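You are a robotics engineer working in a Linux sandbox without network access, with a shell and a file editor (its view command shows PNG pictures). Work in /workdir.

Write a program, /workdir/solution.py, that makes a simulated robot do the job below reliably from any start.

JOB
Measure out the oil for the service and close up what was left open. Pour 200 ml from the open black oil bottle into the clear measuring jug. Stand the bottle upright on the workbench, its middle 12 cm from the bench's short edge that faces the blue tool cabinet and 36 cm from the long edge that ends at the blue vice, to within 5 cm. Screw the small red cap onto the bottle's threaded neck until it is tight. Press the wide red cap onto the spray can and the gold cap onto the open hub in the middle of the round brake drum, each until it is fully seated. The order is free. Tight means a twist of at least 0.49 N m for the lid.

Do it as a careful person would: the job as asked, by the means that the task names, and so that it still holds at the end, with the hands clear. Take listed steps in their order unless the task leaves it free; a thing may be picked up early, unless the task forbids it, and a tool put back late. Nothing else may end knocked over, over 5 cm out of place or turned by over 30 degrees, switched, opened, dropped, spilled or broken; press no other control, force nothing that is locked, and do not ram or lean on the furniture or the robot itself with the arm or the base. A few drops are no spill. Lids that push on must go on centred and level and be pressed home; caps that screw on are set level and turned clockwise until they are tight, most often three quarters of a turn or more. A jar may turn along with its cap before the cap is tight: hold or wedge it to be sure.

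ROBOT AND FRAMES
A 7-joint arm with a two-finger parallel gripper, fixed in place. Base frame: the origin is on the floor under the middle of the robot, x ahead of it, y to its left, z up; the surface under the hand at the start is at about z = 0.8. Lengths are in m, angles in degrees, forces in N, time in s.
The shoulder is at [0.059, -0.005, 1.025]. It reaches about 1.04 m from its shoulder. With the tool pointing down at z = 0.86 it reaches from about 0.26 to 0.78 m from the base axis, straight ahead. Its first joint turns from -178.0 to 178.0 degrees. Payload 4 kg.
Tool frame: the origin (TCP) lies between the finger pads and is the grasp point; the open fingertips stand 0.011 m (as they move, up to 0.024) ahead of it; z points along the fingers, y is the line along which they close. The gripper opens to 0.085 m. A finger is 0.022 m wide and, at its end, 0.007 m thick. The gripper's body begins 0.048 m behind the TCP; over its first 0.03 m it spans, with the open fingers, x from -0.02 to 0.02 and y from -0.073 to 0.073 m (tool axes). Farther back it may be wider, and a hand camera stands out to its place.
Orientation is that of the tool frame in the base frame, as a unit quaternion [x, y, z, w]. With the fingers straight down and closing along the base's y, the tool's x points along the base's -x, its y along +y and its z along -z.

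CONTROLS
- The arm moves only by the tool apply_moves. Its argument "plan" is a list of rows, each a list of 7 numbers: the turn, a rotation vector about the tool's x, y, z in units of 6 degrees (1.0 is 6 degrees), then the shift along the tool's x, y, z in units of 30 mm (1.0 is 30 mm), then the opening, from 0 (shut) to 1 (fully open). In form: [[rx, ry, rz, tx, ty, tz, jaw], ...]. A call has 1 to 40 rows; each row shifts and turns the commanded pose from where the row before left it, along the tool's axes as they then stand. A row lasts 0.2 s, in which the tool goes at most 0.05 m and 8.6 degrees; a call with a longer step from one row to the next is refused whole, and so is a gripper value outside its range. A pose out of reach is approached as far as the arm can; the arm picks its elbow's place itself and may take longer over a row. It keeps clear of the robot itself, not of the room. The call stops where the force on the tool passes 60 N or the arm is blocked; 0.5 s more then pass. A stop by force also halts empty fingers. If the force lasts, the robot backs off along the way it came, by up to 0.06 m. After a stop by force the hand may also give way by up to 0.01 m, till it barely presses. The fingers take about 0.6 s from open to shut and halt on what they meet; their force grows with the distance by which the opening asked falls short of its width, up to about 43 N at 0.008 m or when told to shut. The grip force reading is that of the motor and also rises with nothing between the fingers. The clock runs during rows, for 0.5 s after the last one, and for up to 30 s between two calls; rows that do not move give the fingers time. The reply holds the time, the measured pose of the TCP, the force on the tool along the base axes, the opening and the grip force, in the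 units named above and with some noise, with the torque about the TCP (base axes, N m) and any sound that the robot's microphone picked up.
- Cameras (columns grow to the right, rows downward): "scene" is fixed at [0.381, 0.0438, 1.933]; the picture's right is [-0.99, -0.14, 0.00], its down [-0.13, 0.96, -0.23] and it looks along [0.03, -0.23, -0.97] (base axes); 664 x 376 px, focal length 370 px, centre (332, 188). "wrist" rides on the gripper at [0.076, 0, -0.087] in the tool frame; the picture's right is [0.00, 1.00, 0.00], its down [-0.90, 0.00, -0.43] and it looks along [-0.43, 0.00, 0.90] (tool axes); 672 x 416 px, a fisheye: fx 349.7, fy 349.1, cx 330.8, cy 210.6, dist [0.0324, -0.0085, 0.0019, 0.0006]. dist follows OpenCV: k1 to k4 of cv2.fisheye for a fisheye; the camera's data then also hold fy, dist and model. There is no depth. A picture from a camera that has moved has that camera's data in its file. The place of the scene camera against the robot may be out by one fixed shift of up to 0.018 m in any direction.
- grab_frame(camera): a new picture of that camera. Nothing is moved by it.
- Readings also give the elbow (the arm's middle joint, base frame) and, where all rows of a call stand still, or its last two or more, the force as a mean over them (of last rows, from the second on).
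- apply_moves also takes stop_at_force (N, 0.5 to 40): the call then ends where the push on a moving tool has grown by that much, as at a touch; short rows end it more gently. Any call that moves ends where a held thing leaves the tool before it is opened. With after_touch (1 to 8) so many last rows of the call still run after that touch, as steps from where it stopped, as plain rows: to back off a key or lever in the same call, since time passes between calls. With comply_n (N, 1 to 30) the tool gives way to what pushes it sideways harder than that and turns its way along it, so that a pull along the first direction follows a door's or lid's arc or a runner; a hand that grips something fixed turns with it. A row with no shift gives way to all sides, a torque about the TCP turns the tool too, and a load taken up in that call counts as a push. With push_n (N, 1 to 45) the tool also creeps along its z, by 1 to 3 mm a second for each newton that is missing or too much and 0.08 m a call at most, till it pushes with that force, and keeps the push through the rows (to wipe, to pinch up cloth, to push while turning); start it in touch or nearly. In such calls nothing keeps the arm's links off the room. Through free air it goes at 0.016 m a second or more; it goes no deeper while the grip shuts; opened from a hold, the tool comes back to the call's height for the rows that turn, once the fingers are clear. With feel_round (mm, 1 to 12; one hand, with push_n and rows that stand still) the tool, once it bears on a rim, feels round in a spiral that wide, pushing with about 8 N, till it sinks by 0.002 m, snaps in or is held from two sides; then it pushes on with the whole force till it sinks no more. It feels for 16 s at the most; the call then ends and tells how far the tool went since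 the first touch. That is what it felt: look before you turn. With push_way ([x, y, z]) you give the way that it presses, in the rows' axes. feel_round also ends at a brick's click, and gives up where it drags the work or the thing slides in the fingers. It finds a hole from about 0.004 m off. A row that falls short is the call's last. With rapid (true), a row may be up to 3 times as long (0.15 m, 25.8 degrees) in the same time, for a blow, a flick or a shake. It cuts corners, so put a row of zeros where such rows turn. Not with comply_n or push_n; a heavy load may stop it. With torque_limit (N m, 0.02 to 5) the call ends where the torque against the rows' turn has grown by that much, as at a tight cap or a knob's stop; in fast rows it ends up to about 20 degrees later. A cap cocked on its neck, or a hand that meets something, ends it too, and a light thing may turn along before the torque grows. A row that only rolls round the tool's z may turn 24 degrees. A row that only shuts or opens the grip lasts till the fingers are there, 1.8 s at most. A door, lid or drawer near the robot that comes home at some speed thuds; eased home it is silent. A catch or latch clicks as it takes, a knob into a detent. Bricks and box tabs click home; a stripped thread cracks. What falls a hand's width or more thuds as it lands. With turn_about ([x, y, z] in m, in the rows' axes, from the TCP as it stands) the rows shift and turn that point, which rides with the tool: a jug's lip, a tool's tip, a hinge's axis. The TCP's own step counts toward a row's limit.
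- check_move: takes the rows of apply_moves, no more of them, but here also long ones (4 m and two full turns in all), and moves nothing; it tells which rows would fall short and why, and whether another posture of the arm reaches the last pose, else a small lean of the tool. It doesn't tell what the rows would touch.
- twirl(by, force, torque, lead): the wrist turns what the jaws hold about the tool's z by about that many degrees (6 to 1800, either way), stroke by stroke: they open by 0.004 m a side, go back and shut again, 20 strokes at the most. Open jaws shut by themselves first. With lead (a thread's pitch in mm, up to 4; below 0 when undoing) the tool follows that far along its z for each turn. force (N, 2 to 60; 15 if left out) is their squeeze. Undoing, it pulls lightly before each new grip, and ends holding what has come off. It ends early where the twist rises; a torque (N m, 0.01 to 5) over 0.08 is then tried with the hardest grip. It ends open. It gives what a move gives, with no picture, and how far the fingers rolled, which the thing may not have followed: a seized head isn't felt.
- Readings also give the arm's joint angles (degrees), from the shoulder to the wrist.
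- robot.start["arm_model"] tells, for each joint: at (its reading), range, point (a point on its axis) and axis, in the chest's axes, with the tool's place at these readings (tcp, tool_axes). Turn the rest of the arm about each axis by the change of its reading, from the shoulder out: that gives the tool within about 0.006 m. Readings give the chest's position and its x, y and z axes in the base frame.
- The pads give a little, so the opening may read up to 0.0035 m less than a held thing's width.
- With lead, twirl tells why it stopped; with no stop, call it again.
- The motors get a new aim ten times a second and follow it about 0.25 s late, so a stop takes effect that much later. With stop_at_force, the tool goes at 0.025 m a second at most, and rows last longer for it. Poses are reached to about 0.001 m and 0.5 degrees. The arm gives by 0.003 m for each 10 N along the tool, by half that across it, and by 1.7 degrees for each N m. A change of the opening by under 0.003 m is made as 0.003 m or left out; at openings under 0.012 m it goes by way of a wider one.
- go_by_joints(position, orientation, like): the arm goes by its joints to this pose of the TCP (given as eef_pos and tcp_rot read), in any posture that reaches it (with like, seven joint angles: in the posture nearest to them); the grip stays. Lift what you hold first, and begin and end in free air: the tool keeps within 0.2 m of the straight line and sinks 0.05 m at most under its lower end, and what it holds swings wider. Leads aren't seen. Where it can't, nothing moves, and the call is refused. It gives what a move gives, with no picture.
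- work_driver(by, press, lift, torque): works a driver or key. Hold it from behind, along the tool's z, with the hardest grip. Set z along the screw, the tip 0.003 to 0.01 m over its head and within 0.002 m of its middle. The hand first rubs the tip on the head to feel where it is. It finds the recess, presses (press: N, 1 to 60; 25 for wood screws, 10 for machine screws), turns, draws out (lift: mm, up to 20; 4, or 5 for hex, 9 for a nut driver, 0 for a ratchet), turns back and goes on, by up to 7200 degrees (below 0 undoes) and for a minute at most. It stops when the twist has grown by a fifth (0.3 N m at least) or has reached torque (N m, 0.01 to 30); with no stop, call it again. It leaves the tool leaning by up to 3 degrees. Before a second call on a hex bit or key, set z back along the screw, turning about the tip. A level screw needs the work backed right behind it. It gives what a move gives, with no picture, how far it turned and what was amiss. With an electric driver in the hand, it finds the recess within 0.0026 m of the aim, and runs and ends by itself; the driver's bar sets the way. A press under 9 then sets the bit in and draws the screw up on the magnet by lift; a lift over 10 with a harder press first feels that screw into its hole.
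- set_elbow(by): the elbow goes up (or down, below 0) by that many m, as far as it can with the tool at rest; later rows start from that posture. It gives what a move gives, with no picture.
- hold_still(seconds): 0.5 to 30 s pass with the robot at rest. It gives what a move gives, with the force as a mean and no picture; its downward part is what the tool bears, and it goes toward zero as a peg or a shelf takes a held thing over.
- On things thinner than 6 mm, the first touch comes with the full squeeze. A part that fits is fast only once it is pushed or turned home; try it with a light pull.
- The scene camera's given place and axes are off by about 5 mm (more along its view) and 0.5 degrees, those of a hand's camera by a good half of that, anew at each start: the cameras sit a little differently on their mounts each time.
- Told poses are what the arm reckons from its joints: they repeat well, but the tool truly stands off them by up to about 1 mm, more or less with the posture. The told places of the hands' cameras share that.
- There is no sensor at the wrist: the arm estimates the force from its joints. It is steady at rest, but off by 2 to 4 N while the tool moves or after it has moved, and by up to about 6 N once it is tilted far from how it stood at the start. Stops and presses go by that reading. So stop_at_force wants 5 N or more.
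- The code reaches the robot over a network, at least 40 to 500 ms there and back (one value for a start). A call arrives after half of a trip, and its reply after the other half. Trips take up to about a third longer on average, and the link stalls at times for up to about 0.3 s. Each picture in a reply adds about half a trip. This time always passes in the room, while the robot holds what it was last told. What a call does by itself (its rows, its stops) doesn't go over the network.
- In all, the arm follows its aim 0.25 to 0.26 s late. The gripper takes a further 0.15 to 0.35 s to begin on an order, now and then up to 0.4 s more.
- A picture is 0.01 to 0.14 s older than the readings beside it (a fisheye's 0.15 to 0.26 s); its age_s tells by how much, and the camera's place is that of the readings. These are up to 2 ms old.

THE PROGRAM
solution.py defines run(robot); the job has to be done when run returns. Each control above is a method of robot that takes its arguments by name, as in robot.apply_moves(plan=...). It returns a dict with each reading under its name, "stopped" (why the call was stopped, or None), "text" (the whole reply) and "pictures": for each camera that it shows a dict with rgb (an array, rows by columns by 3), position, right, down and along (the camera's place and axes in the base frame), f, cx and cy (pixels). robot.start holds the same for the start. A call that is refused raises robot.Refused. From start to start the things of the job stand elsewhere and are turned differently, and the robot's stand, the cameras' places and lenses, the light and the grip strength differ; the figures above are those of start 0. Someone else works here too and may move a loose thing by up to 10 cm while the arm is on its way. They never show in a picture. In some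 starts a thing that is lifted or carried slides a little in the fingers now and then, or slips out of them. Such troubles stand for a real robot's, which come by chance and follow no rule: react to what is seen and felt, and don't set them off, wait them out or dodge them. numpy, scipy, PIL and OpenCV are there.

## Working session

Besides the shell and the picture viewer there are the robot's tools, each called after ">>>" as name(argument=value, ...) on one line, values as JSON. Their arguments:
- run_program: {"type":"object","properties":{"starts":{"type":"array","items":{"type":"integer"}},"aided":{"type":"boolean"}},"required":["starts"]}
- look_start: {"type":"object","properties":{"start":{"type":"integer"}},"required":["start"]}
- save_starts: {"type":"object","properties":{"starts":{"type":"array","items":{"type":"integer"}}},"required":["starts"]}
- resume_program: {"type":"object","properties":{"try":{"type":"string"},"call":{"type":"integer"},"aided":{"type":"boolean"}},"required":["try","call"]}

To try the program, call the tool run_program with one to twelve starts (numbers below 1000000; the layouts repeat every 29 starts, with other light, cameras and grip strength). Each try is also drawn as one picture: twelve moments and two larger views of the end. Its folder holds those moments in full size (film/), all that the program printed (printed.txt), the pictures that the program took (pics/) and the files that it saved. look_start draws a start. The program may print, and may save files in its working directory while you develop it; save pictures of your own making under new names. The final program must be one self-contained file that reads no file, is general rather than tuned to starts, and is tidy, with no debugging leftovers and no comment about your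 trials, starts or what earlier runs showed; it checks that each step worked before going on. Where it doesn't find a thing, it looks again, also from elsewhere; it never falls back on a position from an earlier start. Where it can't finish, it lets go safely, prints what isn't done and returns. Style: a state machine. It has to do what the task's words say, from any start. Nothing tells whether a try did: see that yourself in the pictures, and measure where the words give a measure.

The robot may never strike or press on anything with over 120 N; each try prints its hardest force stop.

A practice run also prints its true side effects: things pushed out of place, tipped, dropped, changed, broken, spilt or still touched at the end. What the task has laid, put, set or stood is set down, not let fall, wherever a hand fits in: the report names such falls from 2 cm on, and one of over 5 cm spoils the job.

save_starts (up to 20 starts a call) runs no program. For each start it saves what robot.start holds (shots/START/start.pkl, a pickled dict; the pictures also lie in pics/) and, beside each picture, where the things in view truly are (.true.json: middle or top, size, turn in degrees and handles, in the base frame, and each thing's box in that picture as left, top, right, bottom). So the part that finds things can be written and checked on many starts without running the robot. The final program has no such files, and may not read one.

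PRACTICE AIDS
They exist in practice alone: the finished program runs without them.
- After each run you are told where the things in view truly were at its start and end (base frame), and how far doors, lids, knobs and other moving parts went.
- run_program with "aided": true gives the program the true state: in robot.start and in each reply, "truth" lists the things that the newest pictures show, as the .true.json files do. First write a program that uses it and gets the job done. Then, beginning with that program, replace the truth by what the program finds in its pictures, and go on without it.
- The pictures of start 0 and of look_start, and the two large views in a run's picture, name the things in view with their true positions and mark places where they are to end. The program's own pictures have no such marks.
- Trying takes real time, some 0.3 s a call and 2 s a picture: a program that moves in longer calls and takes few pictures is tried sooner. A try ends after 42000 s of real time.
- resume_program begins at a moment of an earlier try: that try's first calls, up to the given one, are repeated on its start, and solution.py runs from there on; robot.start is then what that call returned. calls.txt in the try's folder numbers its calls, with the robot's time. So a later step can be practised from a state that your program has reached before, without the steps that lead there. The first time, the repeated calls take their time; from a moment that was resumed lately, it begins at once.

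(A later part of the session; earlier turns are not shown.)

```bash
cd /workdir && ls dev && wc -l dev/p*_*.py && cat dev/build.sh && cat dev/p1_geometry.py dev/p2_motion.py
```

```text
base0.py
build.sh
cam0.py
dry.py
dryall.py
exp1.py
exp10.py
exp11.py
exp12.py
exp13.py
exp2.py
exp3.py
exp4.py
exp5.py
exp6.py
exp7.py
exp8.py
exp9.py
kin0.py
layouts.json
lib.py
m_scene0.png
m_scene1.png
m_scene2.png
m_wrist0.png
m_wrist1.png
m_wrist2.png
mklay.py
mont.py
p1_geometry.py
p2_motion.py
p3_view.py
p4_find.py
p5_eye.py
pk.py
sv.py
t1.py
t10.py
t11.py
t12.py
t13.py
t14.py
t2.py
t3.py
t4.py
t5.py
t6.py
t7.py
t8.py
t9.py
tr.py
v.png
v0.png
v1.png
v2.png
v_bottle.png
v_can.png
v_drum.png
v_jug.png
v_vice.png
x_survey.py
x_t.py
x_truth.py
   86 dev/p1_geometry.py
  311 dev/p2_motion.py
  193 dev/p3_view.py
  237 dev/p4_find.py
  174 dev/p5_eye.py
 1001 total
#!/bin/bash
# usage: build.sh [extra files]  -> /workdir/solution.py
cd /workdir/dev && cat p[0-9]_*.py "$@" > ../solution.py && python3 -m py_compile ../solution.py
"""Service job at the workbench: measure out 200 ml of oil, stand the bottle at its place, fit three caps.

The job is a state machine (class Job). Below it lie a motion layer (Kinematics, Room, Arm) and a vision layer
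(View, Eye and the find_* / fit_* functions). Lengths are in m, angles in degrees, joint angles in radians.
"""
import cv2
import numpy as np
from scipy import ndimage, optimize
from scipy.spatial.transform import Rotation

UP = np.array([0.0, 0.0, 1.0])
BENCH_Z = 0.8


class Trouble(Exception):
    """A step did not work out; the state machine decides how to go on."""


# ---------------------------------------------------------------------------------------------------- geometry

def unit(v):
    v = np.asarray(v, float)
    return v / np.linalg.norm(v, axis=-1, keepdims=True)


def turn(axis, degrees):
    return Rotation.from_rotvec(unit(axis) * np.radians(degrees)).as_matrix()


def heading(azimuth):
    return np.array([np.cos(np.radians(azimuth)), np.sin(np.radians(azimuth)), 0.0])


def azimuth_of(v):
    return float(np.degrees(np.arctan2(v[1], v[0])))


def at(xy, height):
    """The point that lies this high over the bench."""
    return np.array([xy[0], xy[1], BENCH_Z + height])


def leaning(azimuth, lean):
    """Tool axes with the fingers leaning from straight down toward the azimuth, the camera on that side."""
    return turn(UP, azimuth) @ turn([0, 1, 0], -lean) @ np.diag([1.0, -1.0, -1.0])


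def angle_between(a, b):
    return float(np.degrees(Rotation.from_matrix(a.T @ b).magnitude()))


def chain(outer, inner):
    """A pose (place, axes) that is given in the frame of another pose."""
    return outer[0] + outer[1] @ inner[0], outer[1] @ inner[1]


def undo(pose):
    return -pose[1].T @ pose[0], pose[1].T


def raised(pose, by):
    return pose[0] + by * UP, pose[1]


def backed(pose, by):
    return pose[0] - by * pose[1][:, 2], pose[1]


def apart(a, b):
    """The level distance of two places."""
    return float(np.linalg.norm(np.asarray(a)[:2] - np.asarray(b)[:2]))


def line(start, end, step=0.03, swing=6.0):
    """Evenly spaced poses from one pose (left out) to another."""
    (p0, r0), (p1, r1) = start, end
    spin = Rotation.from_matrix(r0.T @ r1).as_rotvec()
    n = max(1, int(np.ceil(max(np.linalg.norm(p1 - p0) / step, np.degrees(np.linalg.norm(spin)) / swing))))
    return [(p0 + (p1 - p0) * k / n, r0 @ Rotation.from_rotvec(spin * k / n).as_matrix()) for k in range(1, n + 1)]


def circle(radius, count=72):
    a = np.linspace(0, 2 * np.pi, count, endpoint=False)
    return radius * np.stack([np.cos(a), np.sin(a), 0 * a], 1)


# ------------------------------------------------------------------------------------------------------ motion

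def mirrored(balls):
    return [(x, s * y, z, r) for x, y, z, r in balls for s in ((1, -1) if y else (1,))]


# The hand as balls (x, y, z, radius) in the tool frame.
FINGER_BALLS = np.array(mirrored([(0, 0.046, 0.002, 0.011), (0, 0.048, -0.018, 0.013)]))
HAND_BALLS = np.array(mirrored([
    (0, 0.055, -0.045, 0.02), (0, 0.055, -0.075, 0.02), (0, 0.05, -0.1, 0.018), (0, 0.02, -0.078, 0.028),
    (0, 0, -0.115, 0.04), (0, 0, -0.15, 0.04), (0, 0, -0.19, 0.04), (0, 0, -0.23, 0.042), (0, 0, -0.27, 0.047),
    (0.083, 0, -0.104, 0.022), (0.062, 0.03, -0.156, 0.025), (0.062, 0, -0.156, 0.025),
    (-0.038, 0, -0.105, 0.022), (-0.038, 0, -0.125, 0.022)]))
NO_BALLS = np.zeros((0, 4))
# The post on the robot's stand, and the head that it carries.
POST_XY, POST_RADIUS = np.array([-0.04, 0.17]), 0.025
HEAD_AT, HEAD_RADIUS = np.array([-0.04, 0.17, 1.5]), 0.075


class Kinematics:
    """Forward and inverse kinematics for whole batches of postures."""

    def __init__(self, start):
        model = start["arm_model"]
        axes, origin = np.array(start["chest axes"]).T, np.array(start["chest position"])
        self.rest = np.radians(model["at"])
        self.low, self.high = np.radians(model["range"]).T
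        self.points = np.array(model["point"]) @ axes.T + origin
        self.axes = unit(np.array(model["axis"]) @ axes.T)
        self.tcp = axes @ np.array(model["tcp"]) + origin
        self.tool = Rotation.from_matrix(axes @ np.array(model["tool_axes"]).T).as_matrix()
        self.cross = np.array([np.cross(np.eye(3), a) for a in self.axes])

    def forward(self, q):
        """TCP, tool axes, joint points and joint axes of each posture."""
        change = np.atleast_2d(q) - self.rest
        rot, shift = np.tile(np.eye(3), (len(change), 1, 1)), np.zeros((len(change), 3))
        points, axes = np.empty((2, len(change), 7, 3))
        for i, k in enumerate(self.cross):
            points[:, i], axes[:, i] = rot @ self.points[i] + shift, rot @ self.axes[i]
            a = change[:, i, None, None]
            rot = rot @ (np.eye(3) + np.sin(a) * k + (1 - np.cos(a)) * (k @ k))
            shift = points[:, i] - rot @ self.points[i]
        return rot @ self.tcp + shift, rot @ self.tool, points, axes

    def inverse(self, p, rot, q, rounds=40):
        """Postures that reach the poses with the elbow swung as in the seeds q, and whether each one does."""
        q = np.array(np.atleast_2d(q), float)
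        swing = q[:, 2].copy()
        for k in range(rounds + 1):
            tcp, tool, points, axes = self.forward(q)
            spin = Rotation.from_matrix(rot @ tool.transpose(0, 2, 1)).as_rotvec()
            error = np.concatenate([p - tcp, 0.3 * spin], 1)
            if k == rounds:
                return q, np.linalg.norm(error, axis=1) < 0.001
            jac = np.concatenate([np.cross(axes, tcp[:, None] - points), 0.3 * axes], 2).transpose(0, 2, 1)
            damping = (1e-4 + 0.05 * (error ** 2).sum(1))[:, None, None] * np.eye(6)
            inverse = np.linalg.solve(jac @ jac.transpose(0, 2, 1) + damping, jac).transpose(0, 2, 1)
            step = (inverse @ error[..., None])[..., 0]
            if k < rounds - 4:
                ease = np.maximum(0, self.low + 0.3 - q) - np.maximum(0, q - self.high + 0.3)
                ease[:, 2] += 0.3 * (swing - q[:, 2])
                step += ease - (inverse @ (jac @ ease[..., None]))[..., 0]
            step /= np.maximum(1, np.abs(step).max(1) / 0.4)[:, None]
            q = np.clip(q + step, self.low + 0.04, self.high - 0.04)

    def strain(self, q):
        """How awkward postures are: joints near their ends, the elbow swung out or behind the shoulder."""
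        near = np.maximum(0, 0.35 - np.minimum(q - self.low, self.high - q))
        return 12 * (near ** 2).sum(-1) + 0.5 * q[..., 2] ** 2 + np.minimum(0, q[..., 1] + 0.3) ** 2

    def seeds(self, p):
        facing = np.arctan2(p[1], p[0] - self.points[0, 0])
        wrists = [(0, 0.9, 0, 0), (0, -0.7, 0, 0), (0, 0.9, 2, 0), (0, 0.9, -2, 0)]
        wrists += [(s * 1.5, b * 1.2, -s * b * 1.2, s * b * 0.6) for s in (1, -1) for b in (1, -1)]
        return np.array([[facing + aside + 0.7 * q3, 0.5, q3, 1.7, q5, q6, q7]
                         for q5, q6, q7, aside in wrists for q3 in (0, 0.7, -0.7)])


class Room:
    """What the arm has to keep clear of: upright things of known shape, and mapped clutter of known height."""

    def __init__(self):
        self.things = {}
        self.layers = []

    def put(self, name, *posts):
        """Each post is (end, other end, radius, height): a rounded upright slab on the bench."""
        self.things[name] = posts

    def gap(self, centres, radii, skip=()):
        """Least distance of the balls (last axis) from the bench and from what stands on it."""
        xy, z = centres[..., :2], centres[..., 2]
        walls = [(grid.read(distance, xy), height) for grid, distance, height in self.layers]
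        for name, posts in self.things.items():
            for a, b, radius, height in posts if name not in skip else ():
                along = np.clip((xy - a) @ (b - a) / max((b - a) @ (b - a), 1e-9), 0, 1)
                walls.append((np.linalg.norm(xy - a - along[..., None] * (b - a), axis=-1) - radius, height))
        least = z - (0 if "bench" in skip else BENCH_Z)
        for aside, height in walls:
            above = z - BENCH_Z - height
            outside = np.hypot(np.maximum(aside, 0), np.maximum(above, 0))
            least = np.minimum(least, outside + np.minimum(np.maximum(aside, above), 0))
        return (least - radii).min(-1)


class Arm:
    """Plans and makes moves, and keeps the newest readings."""

    def __init__(self, robot, room):
        self.robot, self.room = robot, room
        self.kin = Kinematics(robot.start)
        self.reply = robot.start
        self.aim = self.pose
        self.jaw = 1.0
        self.load = NO_BALLS
        self.random = np.random.default_rng(0)

    @property
    def p(self):
        return np.array(self.reply["eef_pos"])

    @property
    def rot(self):
        return Rotation.from_quat(self.reply["tcp_rot"]).as_matrix()

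    @property
    def pose(self):
        return self.p, self.rot

    @property
    def q(self):
        return np.radians(self.reply["joint angles"])

    @property
    def width(self):
        return self.reply["gripper_width"]

    # Planning

    def clearance(self, q, skip=(), load=None):
        """Least distance of the arm, the hand and its load from the room and from the robot itself."""
        load = self.load if load is None else load
        tcp, tool, points, _ = self.kin.forward(q)

        def placed(balls):
            return tcp[:, None] + balls[:, :3] @ tool.transpose(0, 2, 1)

        share = np.linspace(0, 1, 7)[:, None]
        upper = points[:, 1, None] * (1 - share) + points[:, 3, None] * share
        lower = points[:, 3, None] * (1 - share) + points[:, 5, None] * share
        body = np.concatenate([placed(HAND_BALLS), upper[:, 2:], lower], 1)
        radii = np.concatenate([HAND_BALLS[:, 3], np.full(12, 0.06)])
        front = np.concatenate([FINGER_BALLS, load])
        least = np.minimum(self.room.gap(body, radii, set(skip) - {"bench"}),
                           self.room.gap(placed(front), front[:, 3], skip))
        post = np.minimum(np.linalg.norm(body[..., :2] - POST_XY, axis=-1) - POST_RADIUS,
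                          np.linalg.norm(body - HEAD_AT, axis=-1) - HEAD_RADIUS) - radii
        hand = np.concatenate([HAND_BALLS, front])
        trunk = np.concatenate([upper[:, :5], points[:, 1, None] - np.outer([0.08, 0.16, 0.24], UP)], 1)
        own = np.linalg.norm(placed(hand)[:, :, None] - trunk[:, None], axis=-1) - hand[:, 3, None] - 0.065
        behind = body[..., 0].min(1) + 0.25
        return np.min([least, post.min(1), own.min((1, 2)), behind], 0)

    def postures(self, poses):
        """All postures found for each pose: their joint angles and the index of their pose."""
        seeds = [self.kin.seeds(p) for p, _ in poses]
        index = np.repeat(np.arange(len(poses)), len(seeds[0]))
        places, axes = (np.array(part)[index] for part in zip(*poses))
        q, reached = self.kin.inverse(places, axes, np.concatenate(seeds))
        fresh = np.zeros(len(q), bool)
        fresh[np.unique(np.column_stack([index, np.round(q * 2)]), axis=0, return_index=True)[1]] = True
        return q[reached & fresh], index[reached & fresh]

    def options(self, paths, skip=(), load=None, wanted=0.03, least=0.008):
        """Ways to follow equally long paths of poses, best first: (cost, index of the path, first posture)."""
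        q, index = self.postures([path[0] for path in paths])
        first, strain, gap = q, np.zeros(len(q)), np.ones(len(q))
        for k in range(len(paths[0])):
            if not len(q):
                return []
            places, axes = (np.array(part) for part in zip(*(paths[i][k] for i in index)))
            after, reached = self.kin.inverse(places, axes, q, 10)
            gap = np.minimum(gap, self.clearance(after, skip, load))
            strain = np.maximum(strain, self.kin.strain(after))
            good = reached & (gap > least) & (np.abs(after - q).max(1) < 1.0)
            q, index, first, strain, gap = after[good], index[good], first[good], strain[good], gap[good]
        cost = strain + 2 * (np.maximum(0, wanted - gap) / wanted) ** 2 + 0.08 * np.abs(first - self.q).sum(1)
        return [(cost[i], index[i], first[i]) for i in np.argsort(cost)]

    def route(self, goal, upright=None):
        """Postures to pass on the way to a goal. An upright axis of the tool frame stays near the vertical."""
        start = self.q
        share = np.linspace(0, 1, 25)[:, None, None]
        ends = self.clearance(np.array([start, goal])) - 0.003

        def passable(near, far, gap):
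            q = (near * (1 - share) + far * share).reshape(-1, 7)
            tcp, tool = self.kin.forward(q)[:2]
            away = np.linalg.norm(tcp - self.kin.forward(near)[0], axis=1)
            good = self.clearance(q) > np.minimum(0.035, gap + 0.15 * away)
            if upright is not None:
                good &= (tool @ upright)[:, 2] > np.cos(np.radians(28))
            return good.reshape(len(share), -1).all(0)

        half = ((start + goal) / 2)[None]
        if passable(start, half, ends[0])[0] and passable(goal, half, ends[1])[0]:
            return [goal]
        for spread in (0.2, 0.35, 0.5, 0.7, 1.0):
            mix = self.random.uniform(0, 1, (300, 1))
            vias = start * mix + goal * (1 - mix) + self.random.normal(0, spread, (300, 7)) * [1, 1, 0.3, 1, 1, 1, 1]
            vias = np.clip(vias, self.kin.low + 0.15, self.kin.high - 0.15)
            vias = vias[self.clearance(vias) > 0.04]
            for end, gap in zip((start, goal), ends):
                vias = vias[passable(end, vias, gap)] if len(vias) else vias
            if len(vias):
                length = np.linalg.norm(vias - start, axis=1) + np.linalg.norm(vias - goal, axis=1)
                return [vias[np.argmin(length + self.kin.strain(vias))], goal]
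        return None

    def hops(self, start, end):
        """A straight way in joint space, cut into pieces along which the tool goes nearly straight."""
        tcp = self.kin.forward(np.linspace(start, end, 9))[0]
        if np.linalg.norm(tcp - np.linspace(tcp[0], tcp[-1], 9), axis=1).max() < 0.04:
            return [end]
        return self.hops(start, (start + end) / 2) + self.hops((start + end) / 2, end)

    # Moving

    def travel(self, goal, upright=None):
        """Goes to a posture by the joints. Tells whether it got there."""
        way = self.route(goal, upright)
        if way is None:
            return False
        for a, b in zip([self.q] + way, way):
            for q in self.hops(a, b):
                tcp, tool = self.kin.forward(q)[:2]
                try:
                    self.reply = self.robot.go_by_joints(position=tcp[0].tolist(), like=np.degrees(q).tolist(),
                                                         orientation=Rotation.from_matrix(tool[0]).as_quat().tolist())
                except self.robot.Refused:
                    return False
                self.aim = self.pose if self.reply["stopped"] else (tcp[0], tool[0])
                if self.reply["stopped"]:
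                    raise Trouble("the arm was stopped on its way: " + self.reply["stopped"])
        return True

    def reach(self, paths, costs=None, upright=None, **limits):
        """Goes to the beginning of the best of several paths and tells which one that is."""
        options = self.options(paths, **limits)
        if costs is not None:
            options.sort(key=lambda option: option[0] + costs[option[1]])
        for _, index, q in options[:8]:
            if self.travel(q, upright):
                return index
        raise Trouble("no way found for the arm")

    def rows(self, poses):
        rows = []
        for (p0, r0), (p1, r1) in zip([self.aim] + poses, poses):
            spin = Rotation.from_matrix(r0.T @ r1).as_rotvec(degrees=True)
            rows.append([*(spin / 6).tolist(), *(r0.T @ (p1 - p0) / 0.03).tolist(), self.jaw])
        return rows

    def can_follow(self, poses):
        return "would fall short" not in self.robot.check_move(plan=self.rows(poses))["text"]

    def follow(self, poses, **options):
        for k in range(0, len(poses), 40):
            part = poses[k:k + 40]
            self.reply = self.robot.apply_moves(plan=self.rows(part), **options)
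            self.aim = part[-1]
            short = np.linalg.norm(self.p - self.aim[0]) > 0.02 or angle_between(self.rot, self.aim[1]) > 5
            if self.reply["stopped"] or short:
                self.aim = self.pose
                return False
        return True

    def move(self, p, rot=None, step=0.03, swing=6.0, **options):
        """A straight move of the tool. Tells whether it got there."""
        return self.follow(line(self.aim, (p, self.aim[1] if rot is None else rot), step, swing), **options)

    def trace(self, poses, step=0.03, swing=6.0):
        """Straight moves through these poses."""
        poses = [pose for a, b in zip([self.aim] + poses, poses) for pose in line(a, b, step, swing)]
        if not self.follow(poses):
            raise Trouble("a move fell short: %s" % (self.reply["stopped"] or "out of reach"))

    def touch(self, p, force=6):
        """Creeps toward a place until something is felt. Tells whether something was."""
        return not self.move(p, step=0.004, stop_at_force=force)

    def press(self, force, rows, **options):
        """Pushes straight down with a force. Tells whether something was heard to snap in."""
        self.reply = self.robot.apply_moves(plan=[[0, 0, 0, 0, 0, 0, self.jaw]] * rows, push_n=force,
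                                            push_way=(-self.rot[2]).tolist(), **options)
        self.aim = self.p, self.aim[1]
        return self.heard("snap")

    def heard(self, sound):
        return any(text.startswith("heard") and sound in text for text in self.reply["text"].splitlines())

    def grip(self, width):
        self.jaw = float(np.clip(width / 0.085, 0, 1))
        self.reply = self.robot.apply_moves(plan=[[0, 0, 0, 0, 0, 0, self.jaw]])

    def wait(self, seconds=0.5):
        """Rests, and gives the mean force on the tool."""
        self.reply = self.robot.hold_still(seconds=seconds)
        return np.array(self.reply["mean force"])
```

```bash
cd /workdir && cat dev/p3_view.py dev/p4_find.py
```

```text
# ------------------------------------------------------------------------------------------------------ vision

CAMERA_AT = np.array([0.0761, 0.0, -0.0865])
CAMERA_SLANT = 25.5
CAMERA_AXES = np.array([[0.0, 1, 0], [-1, 0, 0], [0, 0, 1]]) @ turn([0, 1, 0], CAMERA_SLANT)


def camera_pose(place, azimuth, lean):
    """The tool's pose that puts the hand's camera at a place, looking down and by lean toward the azimuth."""
    rot = leaning(azimuth, lean + CAMERA_SLANT)
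    return place - rot @ CAMERA_AT, rot


def fingertip(width):
    """How far the fingertips stand ahead of the TCP at this opening."""
    return 0.0247 - 0.057 * (1 - np.sqrt(1 - ((width / 2 - 0.0053) / 0.057) ** 2))


def sample(image, uv):
    """The picture's values at these pixels (an array of any shape by 2)."""
    flat = np.nan_to_num(uv).astype(np.float32).reshape(-1, uv.shape[-2], 2)
    values = cv2.remap(image, flat, None, cv2.INTER_LINEAR, borderMode=cv2.BORDER_CONSTANT)
    return values.reshape(uv.shape[:-1] + image.shape[2:])


def ramp(value, low, high):
    return np.clip((value - low) / (high - low), 0, 1)


class Grid:
    """A square map of the bench's plane: rows follow y, columns follow x."""

    def __init__(self, centre, half, cell):
        count = int(round(half / cell))
        self.cell, self.size = cell, 2 * count + 1
        self.corner = np.asarray(centre[:2], float) - count * cell

    def points(self, height):
        y, x = np.mgrid[:self.size, :self.size] * self.cell
        return np.stack([x + self.corner[0], y + self.corner[1], np.full(x.shape, BENCH_Z + height)], -1)

    def read(self, values, xy):
        index = (xy - self.corner) / self.cell
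        return ndimage.map_coordinates(values, [index[..., 1], index[..., 0]], order=1, mode="nearest")

    def peak(self, values):
        row, column = np.unravel_index(np.argmax(values), values.shape)
        return self.corner + self.cell * np.array([column, row]), float(values[row, column])


class Lens:
    """The hand camera's fisheye model, in the camera's axes."""

    def __init__(self, picture):
        self.focal = np.array([picture["f"], picture["fy"]])
        self.centre = np.array([picture["cx"], picture["cy"]])
        self.bend = np.array([*picture["dist"][::-1], 1.0])
        self.shape = picture["rgb"].shape[:2]

    def pixel(self, points):
        off = np.hypot(points[..., 0], points[..., 1]) + 1e-12
        angle = np.arctan2(off, points[..., 2])
        return points[..., :2] * (angle * np.polyval(self.bend, angle ** 2) / off)[..., None] * self.focal + self.centre

    def ray(self, pixels):
        flat = (np.asarray(pixels, float) - self.centre) / self.focal
        angle = bent = np.linalg.norm(flat, axis=-1, keepdims=True) + 1e-12
        for _ in range(6):
            angle = bent / np.polyval(self.bend, angle ** 2)
        return np.concatenate([flat * np.sin(angle) / bent, np.cos(angle)], -1)


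def hand_mask(shape, width):
    """Where a picture is free of the fingers at this opening."""
    mask = np.ones(shape, np.uint8)
    shut = 1 - width / 0.085
    left = np.array([[-9, 425], [-9, 375], [40, 325], [120, 322], [180, 250], [222, 250], [226, 312], [198, 392],
                     [255, 392], [340, 398], [340, 425]], float)
    left[2:8] += shut * np.array([[95, -20], [115, -25], [122, -15], [116, -15], [116, -15], [140, 0]])
    cv2.fillPoly(mask, [np.int32(left), np.int32(np.column_stack([664 - left[:, 0], left[:, 1]]))], 0)
    mask[-40:, -12:] = 0
    return cv2.erode(mask, cv2.getStructuringElement(cv2.MORPH_ELLIPSE, (25, 25)), borderValue=1).astype(np.float32)


def edge_map(colours):
    """Edges as two channels, cos and sin of twice the normal's angle, each times the edge's distinctness."""
    gx, gy = (cv2.Sobel(colours, -1, *way, scale=0.125) for way in ((1, 0), (0, 1)))
    xx, yy, xy = (gx * gx).sum(2), (gy * gy).sum(2), (gx * gy).sum(2)
    strength = np.sqrt(xx + yy) + 1e-6
    scale = strength * (2 * cv2.GaussianBlur(strength, (0, 0), 3) + 0.012)
    return np.dstack([xx - yy, 2 * xy]) / scale[..., None]


class View:
    """A picture of the hand's camera, with the camera's pose corrected by the mount's error."""

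    def __init__(self, picture, width=0.085, mount=np.zeros(6)):
        self.lens = Lens(picture)
        self.rgb = picture["rgb"].astype(np.float32)
        self.free = hand_mask(self.lens.shape, width)
        self.told = np.array(picture["position"]), np.array([picture["right"], picture["down"], picture["along"]])
        self.correct(mount)
        mix = np.float32([[1, -1, 0], [0, 1, -1], [1 / 3, 1 / 3, 1 / 3]])
        self.colours = np.log(cv2.GaussianBlur(self.rgb, (0, 0), 0.7) + 10) @ mix.T
        self.edges = edge_map(self.colours)
        self.maps = {}

    def correct(self, mount):
        place, axes = self.told
        self.place = place + mount[:3] @ axes
        self.axes = Rotation.from_rotvec(mount[3:]).as_matrix() @ Rotation.from_matrix(axes).as_matrix()

    def balance(self, tint):
        """Sorts the pixels into colour classes, relative to the bench, whose tint is given."""
        red, yellow = (self.colours[..., :2] - tint).transpose(2, 0, 1)
        red = np.where((self.rgb[..., 0] > 243) & (self.rgb[..., 2] < 240), np.maximum(red, 0), red)
        light = self.colours[..., 2]
        off = np.hypot(cv2.GaussianBlur(red, (0, 0), 1.5), cv2.GaussianBlur(yellow, (0, 0), 1.5))
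        benchlike = light[(off < 0.03) & (self.free > 0) & (light > 4.3)]
        light = light - (np.median(benchlike) if len(benchlike) > 2000 else 5.2)
        self.maps = {
            "red": ramp(red, 0.15, 0.35),
            "rust": ramp(red, 0.05, 0.15) * ramp(red, 0.5, 0.35) * ramp(light, -0.8, -0.5),
            "gold": ramp(yellow - red, 0.08, 0.22) * ramp(light, -0.7, -0.4),
            "oil": ramp(yellow, 0.05, 0.12) * ramp(light, -0.15, -0.35),
            "blue": ramp(-yellow, 0.2, 0.35),
            "dark": ramp(light, -0.45, -0.85),
            "bench": ramp(off, 0.07, 0.035) * ramp(light, -0.7, -0.45) * ramp(light, 0.4, 0.25)}

    def hide(self, shape, pose, margin=9):
        """Takes the pixels that a thing covers out of use."""
        for _, hull in shape.hulls(self, pose):
            hull = np.int32(np.clip(hull, -2000, 2000))
            cv2.fillPoly(self.free, [hull], 0)
            cv2.polylines(self.free, [hull], True, 0, 2 * margin)

    def pixel(self, points):
        return self.lens.pixel((points - self.place) @ self.axes.T)

    def ray(self, pixels):
        return self.lens.ray(pixels) @ self.axes


def bench_tint(views):
    """The commonest tint among the light pixels of views that mostly show the bench."""
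    tints = np.concatenate([cv2.GaussianBlur(view.colours, (0, 0), 2)[40:240:4, 130:540:4].reshape(-1, 3)
                            for view in views])
    tints = tints[tints[:, 2] > np.median(tints[:, 2]) - 0.3, :2]
    tint = np.median(tints, 0)
    for _ in range(10):
        tint = tints[np.linalg.norm(tints - tint, axis=1) < 0.025].mean(0)
    return tint


def find_mount(views):
    """The error of the camera's mount (shift, turn), from features that several views have in common."""
    sift = cv2.SIFT_create(1200, contrastThreshold=0.008, enable_precise_upscale=True)
    features = []
    for view in views:
        points, codes = sift.detectAndCompute(view.rgb.mean(2).astype(np.uint8), view.free.astype(np.uint8))
        features.append((view.lens.ray([point.pt for point in points]), codes))
    matches = []
    for i, j in zip(*np.triu_indices(len(views), 1)):
        if np.linalg.norm(views[i].place - views[j].place) > 0.04:
            for best, second in cv2.BFMatcher().knnMatch(features[i][1], features[j][1], k=2):
                if best.distance < 0.8 * second.distance:
                    matches.append((i, j, *features[i][0][best.queryIdx], *features[j][0][best.trainIdx]))
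    matches = np.array(matches)

    def misses(mount):
        """By what angle the two rays of each match miss each other, and the height at which they pass."""
        for view in views:
            view.correct(mount)
        places, axes = np.array([view.place for view in views]), np.array([view.axes for view in views])
        i, j = matches[:, :2].astype(int).T
        a, b = np.einsum("nk,nkl->nl", matches[:, 2:5], axes[i]), np.einsum("nk,nkl->nl", matches[:, 5:], axes[j])
        base, normal = places[j] - places[i], np.cross(a, b)
        depth = (np.cross(base, b) * normal).sum(1) / (normal ** 2).sum(1)
        miss = (base * unit(normal)).sum(1) / np.abs(depth)
        return miss, (places[i, 2] + depth * a[:, 2] - BENCH_Z) * np.linalg.norm(normal, axis=1) / np.abs(depth)

    matches = matches[np.abs(misses(np.zeros(6))[0]) < 0.025]
    spread = np.array([0.003] * 3 + [0.005] * 3)
    mount = np.zeros(6)
    for tolerance, flat in ((0.004, 0), (0.0015, 0.012), (0.001, 0.005), (0.001, 0.003)):
        on_bench = np.abs(misses(mount)[1]) < flat

        def errors(x):
            miss, height = misses(x * spread)
            return np.concatenate([miss / tolerance, height[on_bench] / tolerance, x])

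        mount = optimize.least_squares(errors, mount / spread, loss="cauchy").x * spread
    return mount


def ring(radius, height, count=48):
    return circle(radius, count) + height * UP


def oblong(length, width, corner, height, middle=0.0):
    """A level rectangle with round corners."""
    points = circle(corner, 32) @ turn(UP, 360 / 64)
    return points + np.sign(points) * [length / 2 - corner, width / 2 - corner, 0] + [middle, 0, height]


def lathed(*profile):
    return np.concatenate([ring(radius, height) for radius, height in profile])


class Shape:
    """The looks of a thing, about the middle of its foot.

    parts are convex clouds of points; rims are closed edges that show from above; cues are what singles it out
    on the bench: (map, height, inner radius, outer radius, weight); sure is the least fit that is believed.
    """

    def __init__(self, sure, height, parts, rims=(), cues=(), colour=None):
        self.sure, self.height = sure, height
        self.parts, self.rims, self.cues, self.colour = parts, list(rims), cues, colour

    def hulls(self, view, pose):
        pixels = [view.pixel(part @ pose[1].T + pose[0]).astype(np.float32) for part in self.parts]
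        corners = [cv2.convexHull(uv, returnPoints=False)[:, 0] for uv in pixels]
        return [(part[i], uv[i]) for part, uv, i in zip(self.parts, pixels, corners)]

    def outline(self, view, pose):
        """Points along the edges: where they are, their normals in the picture, which are contour, which are seen."""
        hulls = self.hulls(view, pose)
        found = []
        for k, loop in enumerate([hull[0] for hull in hulls] + self.rims):
            loop = np.concatenate([loop, loop[:1]])
            steps = np.linalg.norm(np.diff(view.pixel(loop @ pose[1].T + pose[0]), axis=0), axis=1)
            way = np.concatenate([[0], np.cumsum(steps)])
            marks = np.linspace(0, way[-1], int(np.clip(way[-1] / 4, 16, 100)), endpoint=False)
            points, ahead, behind = (np.stack([np.interp(marks + shift, way, c, period=way[-1]) for c in loop.T], 1)
                                     for shift in (0, 1.5, -1.5))
            uv, a, b = (view.pixel(x @ pose[1].T + pose[0]) for x in (points, ahead, behind))
            outer = np.ones(len(uv), bool)
            for j, (_, other) in enumerate(hulls):
                if j != k < len(hulls):
                    outer &= [cv2.pointPolygonTest(other, point, False) < 0 for point in uv.tolist()]
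            normals = unit((a - b) @ [[0, -1], [1, 0]] + 1e-9)
            seen = sample(view.free, uv[None])[0] > 0.99
            found.append([part[outer] for part in (points, normals, np.full(len(uv), k < len(hulls)), seen)])
        return [np.concatenate(part) for part in zip(*found)]


SHAPES = {
    "small cap": Shape(
        0.7, 0.022, [lathed((0.0197, 0), (0.0197, 0.0195), (0.0185, 0.021))], [],
        [("red", 0.012, 0, 0.018, 1), ("red", 0.012, 0.03, 0.038, -2), ("edge", 0.018, 0.018, 0.023, 0.5)], "red"),
    "wide cap": Shape(
        0.7, 0.046, [lathed((0.0322, 0), (0.0317, 0.042), (0.0287, 0.045))], [],
        [("red", 0.023, 0.018, 0.032, 1), ("red", 0.023, 0.056, 0.066, -1), ("edge", 0.04, 0.03, 0.036, 0.5)], "red"),
    "gold cap": Shape(
        0.58, 0.03, [lathed((0.024, 0), (0.028, 0.009), (0.028, 0.011), (0.0238, 0.024), (0.0187, 0.03))], [],
        [("gold", 0.012, 0, 0.028, 1.5), ("gold", 0.012, 0.04, 0.05, -1.5), ("edge", 0.012, 0.026, 0.031, 0.5)],
        "gold"),
    "drum": Shape(
        0.4, 0.068, [lathed((0.0933, 0), (0.0933, 0.0076), (0.0866, 0.0465), (0.0851, 0.0485))],
        [ring(0.0291, 0.0677), ring(0.0237, 0.0677)],
        [("rust", 0.048, 0.068, 0.082, 1), ("rust", 0.048, 0, 0.04, -1), ("edge", 0.048, 0.083, 0.089, 0.5)]),
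    "can": Shape(
        0.3, 0.161, [lathed((0.0323, 0), (0.0321, 0.1265), (0.0245, 0.1426), (0.016, 0.149))],
        [ring(0.0319, 0.1265), ring(0.016, 0.149)],
        [("edge", 0.127, 0.029, 0.035, 1), ("edge", 0.149, 0.013, 0.019, 0.5), ("red", 0.004, 0.026, 0.035, 0.6),
         ("red", 0.04, 0, 0.028, -0.5), ("bench", 0.127, 0, 0.028, -0.5), ("dark", 0.127, 0, 0.028, -0.5),
         ("red", 0.127, 0, 0.028, -0.5)]),
    "jug": Shape(
        0.26, 0.145, [lathed((0.0507, 0.002), (0.056, 0.14), (0.0592, 0.144))],
        [ring(0.0592, 0.144), ring(0.0478, 0.0044)],
        [("edge", 0.144, 0.056, 0.062, 1.5), ("edge", 0.004, 0.045, 0.052, 1.5), ("dark", 0.127, 0, 0.04, -0.5),
         ("red", 0.127, 0, 0.04, -1)]),
    "bottle": Shape(
        0.55, 0.223,
        [np.concatenate([oblong(0.1095, 0.046, 0.0186, 0), oblong(0.1175, 0.054, 0.0186, 0.008),
                         oblong(0.1175, 0.054, 0.0186, 0.147), oblong(0.1017, 0.0524, 0.0242, 0.1626),
                         ring(0.0185, 0.194)]), lathed((0.0165, 0.194), (0.0165, 0.21))], [],
        [("dark", 0.16, 0, 0.026, 0.6), ("dark", 0.2, 0, 0.016, 0.4), ("bench", 0.012, 0, 0.026, -0.5),
         ("bench", 0.09, 0, 0.026, -0.5), ("dark", 0.16, 0.075, 0.09, -0.6), ("dark", 0.012, 0.075, 0.09, -0.3)],
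        "dark"),
    "handle": Shape(
        0.1, 0.145, [np.concatenate([oblong(0.035, 0.017, 0.002, h, 0.078) for h in (0.124, 0.131)]),
                     np.concatenate([oblong(0.011, 0.017, 0.002, h, 0.0955) for h in (0.031, 0.124)])],
        [np.array([[-0.0713 + 0.0203 * abs(k), 0.03 * k, 0.144] for k in (-1, 0, 1, 0)])]),
    "vice": Shape(
        0.55, 0.125, [np.concatenate([oblong(0.13, 0.17, 0.022, h) for h in (0, 0.014)]),
                     np.concatenate([oblong(0.054, 0.142, 0.003, h, 0.0565) for h in (0.082, 0.125)])], [],
        [("blue", 0.04, 0, 0.05, 1), ("blue", 0.0, 0.1, 0.14, -1), ("blue", 0.127, 0, 0.05, 0.3)], "blue"),
    "corner": Shape(0.3, 0, [], [np.outer(np.abs(np.linspace(-0.6, 0.6, 61)), way) for way in ((-1, 0, 0), (0, -1, 0))]),
}


class Chart:
    """Views laid over one another on level planes, where what lies at a plane's height comes out sharp."""

    def __init__(self, views, centre, half):
        self.views, self.grid = views, Grid(centre, half, 0.003)
        self.pixels = {}

    def layer(self, kind, height):
        """The sum of a map over the views, and the number of views that see each cell."""
        if height not in self.pixels:
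            points = self.grid.points(height).astype(np.float32)
            self.pixels[height] = [view.pixel(points) for view in self.views]
        total = count = 0
        for view, uv in zip(self.views, self.pixels[height]):
            free = cv2.erode(sample(view.free, uv), np.ones((3, 3)))
            if kind == "edge":
                total = total + edge_map(sample(view.colours, uv)) * free[..., None]
            else:
                total = total + sample(view.maps[kind], uv) * free
            count = count + free
        return total, count

    def response(self, cues):
        score = 0
        for kind, height, inner, outer, weight in cues:
            offsets = Grid((0, 0), outer, self.grid.cell).points(0)
            radius, angle = np.hypot(offsets[..., 0], offsets[..., 1]), np.arctan2(offsets[..., 1], offsets[..., 0])
            kernel = np.float32((radius >= inner) & (radius <= outer))
            kernel /= kernel.sum()
            total, count = self.layer(kind, height)
            if kind == "edge":
                total = sum(cv2.filter2D(total[..., k], -1, kernel * wave(2 * angle))
                            for k, wave in enumerate((np.cos, np.sin)))
            else:
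                total = cv2.filter2D(total, -1, kernel)
            score = score + weight * total / np.maximum(cv2.filter2D(count, -1, kernel), min(1.5, len(self.views) * 0.7))
        return score

    def candidates(self, shape, allowed, count=4):
        """The likeliest places of a thing, with their scores."""
        xy = self.grid.points(0)[..., :2]
        score = np.where(allowed(xy), self.response(shape.cues), -9)
        for _ in range(count):
            place, value = self.grid.peak(score)
            score[np.linalg.norm(xy - place, axis=-1) < 0.045] = -9
            yield place, value


def fit(shape, views, pose, spread, rounds=5, frame=np.eye(3)):
    """Moves a pose (foot, axes) until the shape's edges lie on those of the views. Gives the pose and how well.

    spread tells how far the pose may be off along and about the axes of frame.
    """
    random = np.random.default_rng(0)
    outlines = [shape.outline(view, pose) for view in views]
    evidence = max(sum(seen.sum() for *_, seen in outlines), 0.45 * np.mean([len(seen) for *_, seen in outlines]))
    outlines = [[part[seen] for part in parts] for *parts, seen in outlines]
    pivot = shape.height / 2 * UP

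    def moved(changes):
        rot = Rotation.from_rotvec(changes[:, 3:] @ frame.T, degrees=True).as_matrix() @ pose[1]
        return pose[0] + changes[:, :3] @ frame.T + pose[1] @ pivot - rot @ pivot, rot

    def scores(changes):
        p, rot = moved(changes)
        total = np.zeros(len(changes))
        for view, (points, normals, contour) in zip(views, outlines):
            if len(points):
                uv = view.pixel(p[:, None] + points @ rot.transpose(0, 2, 1))
                wave = np.stack([normals[:, 0] ** 2 - normals[:, 1] ** 2, 2 * normals.prod(1)], 1)
                total += (sample(view.edges, uv) * wave).sum((1, 2))
                if shape.colour:
                    inside, outside = (sample(view.maps[shape.colour], uv + side * normals) for side in (-3, 3))
                    total += 0.5 * (inside - outside) @ contour
        return total / evidence

    best = np.zeros(6)
    changes = random.uniform(-1, 1, (300, 6)) * spread
    for _ in range(rounds):
        changes[0] = best
        values = scores(changes)
        elite = changes[np.argsort(-values)[:10]]
        best = elite[0]
        changes = best + random.normal(0, 0.45, (100, 10)) @ (elite - elite.mean(0))
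    p, rot = moved(best[None])
    return (p[0], rot[0]), float(values.max())


def level_spread(shift, spin=0.0):
    return np.array([shift, shift, 0, 0, 0, spin])


def best_fit(shape, views, poses, spread):
    """The best fit from several first guesses."""
    pose = max((fit(shape, views, pose, spread, 3) for pose in poses), key=lambda result: result[1])[0]
    return fit(shape, views, fit(shape, views, pose, spread / 2)[0], spread / 5)


def locate(name, chart, allowed):
    """Where a thing stands upright within the allowed area: (pose, how well it fits)."""
    found = []
    for place, likely in chart.candidates(SHAPES[name], allowed):
        yaws, spread = {"vice": (azimuth_of(-place) + np.arange(-75, 76, 25), level_spread(0.035, 14)),
                        "bottle": (range(0, 180, 30), level_spread(0.02, 17))}.get(name, ([0], level_spread(0.007)))
        pose, quality = best_fit(SHAPES[name], chart.views, [(at(place, 0), turn(UP, yaw)) for yaw in yaws], spread)
        found.append((quality + 0.5 * likely, pose, quality))
    return max(found, key=lambda result: result[0])[1:]


JUG_FLOOR = 0.0031


def jug_radius(height):
    return 0.0466 + 0.072 * height


def jug_millilitres(level):
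    return 1e6 * np.pi / (3 * 0.072) * (jug_radius(level) ** 3 - jug_radius(JUG_FLOOR) ** 3)


def read_oil(view, jug):
    """The millilitres in the jug, from where the oil ends on its far wall, or None if that can't be made out."""
    heights = np.arange(0, 0.075, 0.0002)
    ways = np.array([heading(azimuth_of(jug - view.place) + aside) for aside in range(-50, 51, 2)])
    uv = view.pixel(jug + jug_radius(heights)[:, None, None] * ways + heights[:, None, None] * UP)
    uv = uv[:, sample(view.free, uv[:250]).min(0) > 0.99]
    if uv.shape[1] < 15:
        return None
    oil = sample(view.maps["oil"], uv).mean(1)
    ending = np.convolve(oil, np.repeat([-1, 1], 25) / 25, "same")[25:-25]
    rough = 25 + int(np.argmax(ending))
    if ending.max() < 0.3:
        return 0.0 if oil[:50].mean() < 0.2 else None
    rise = ndimage.gaussian_filter1d(sample(view.rgb, uv)[..., 2], 3, axis=0, order=1)[rough - 15:rough + 20]
    return jug_millilitres(np.median(heights[rough - 15 + np.argmax(rise, 0)]))
```

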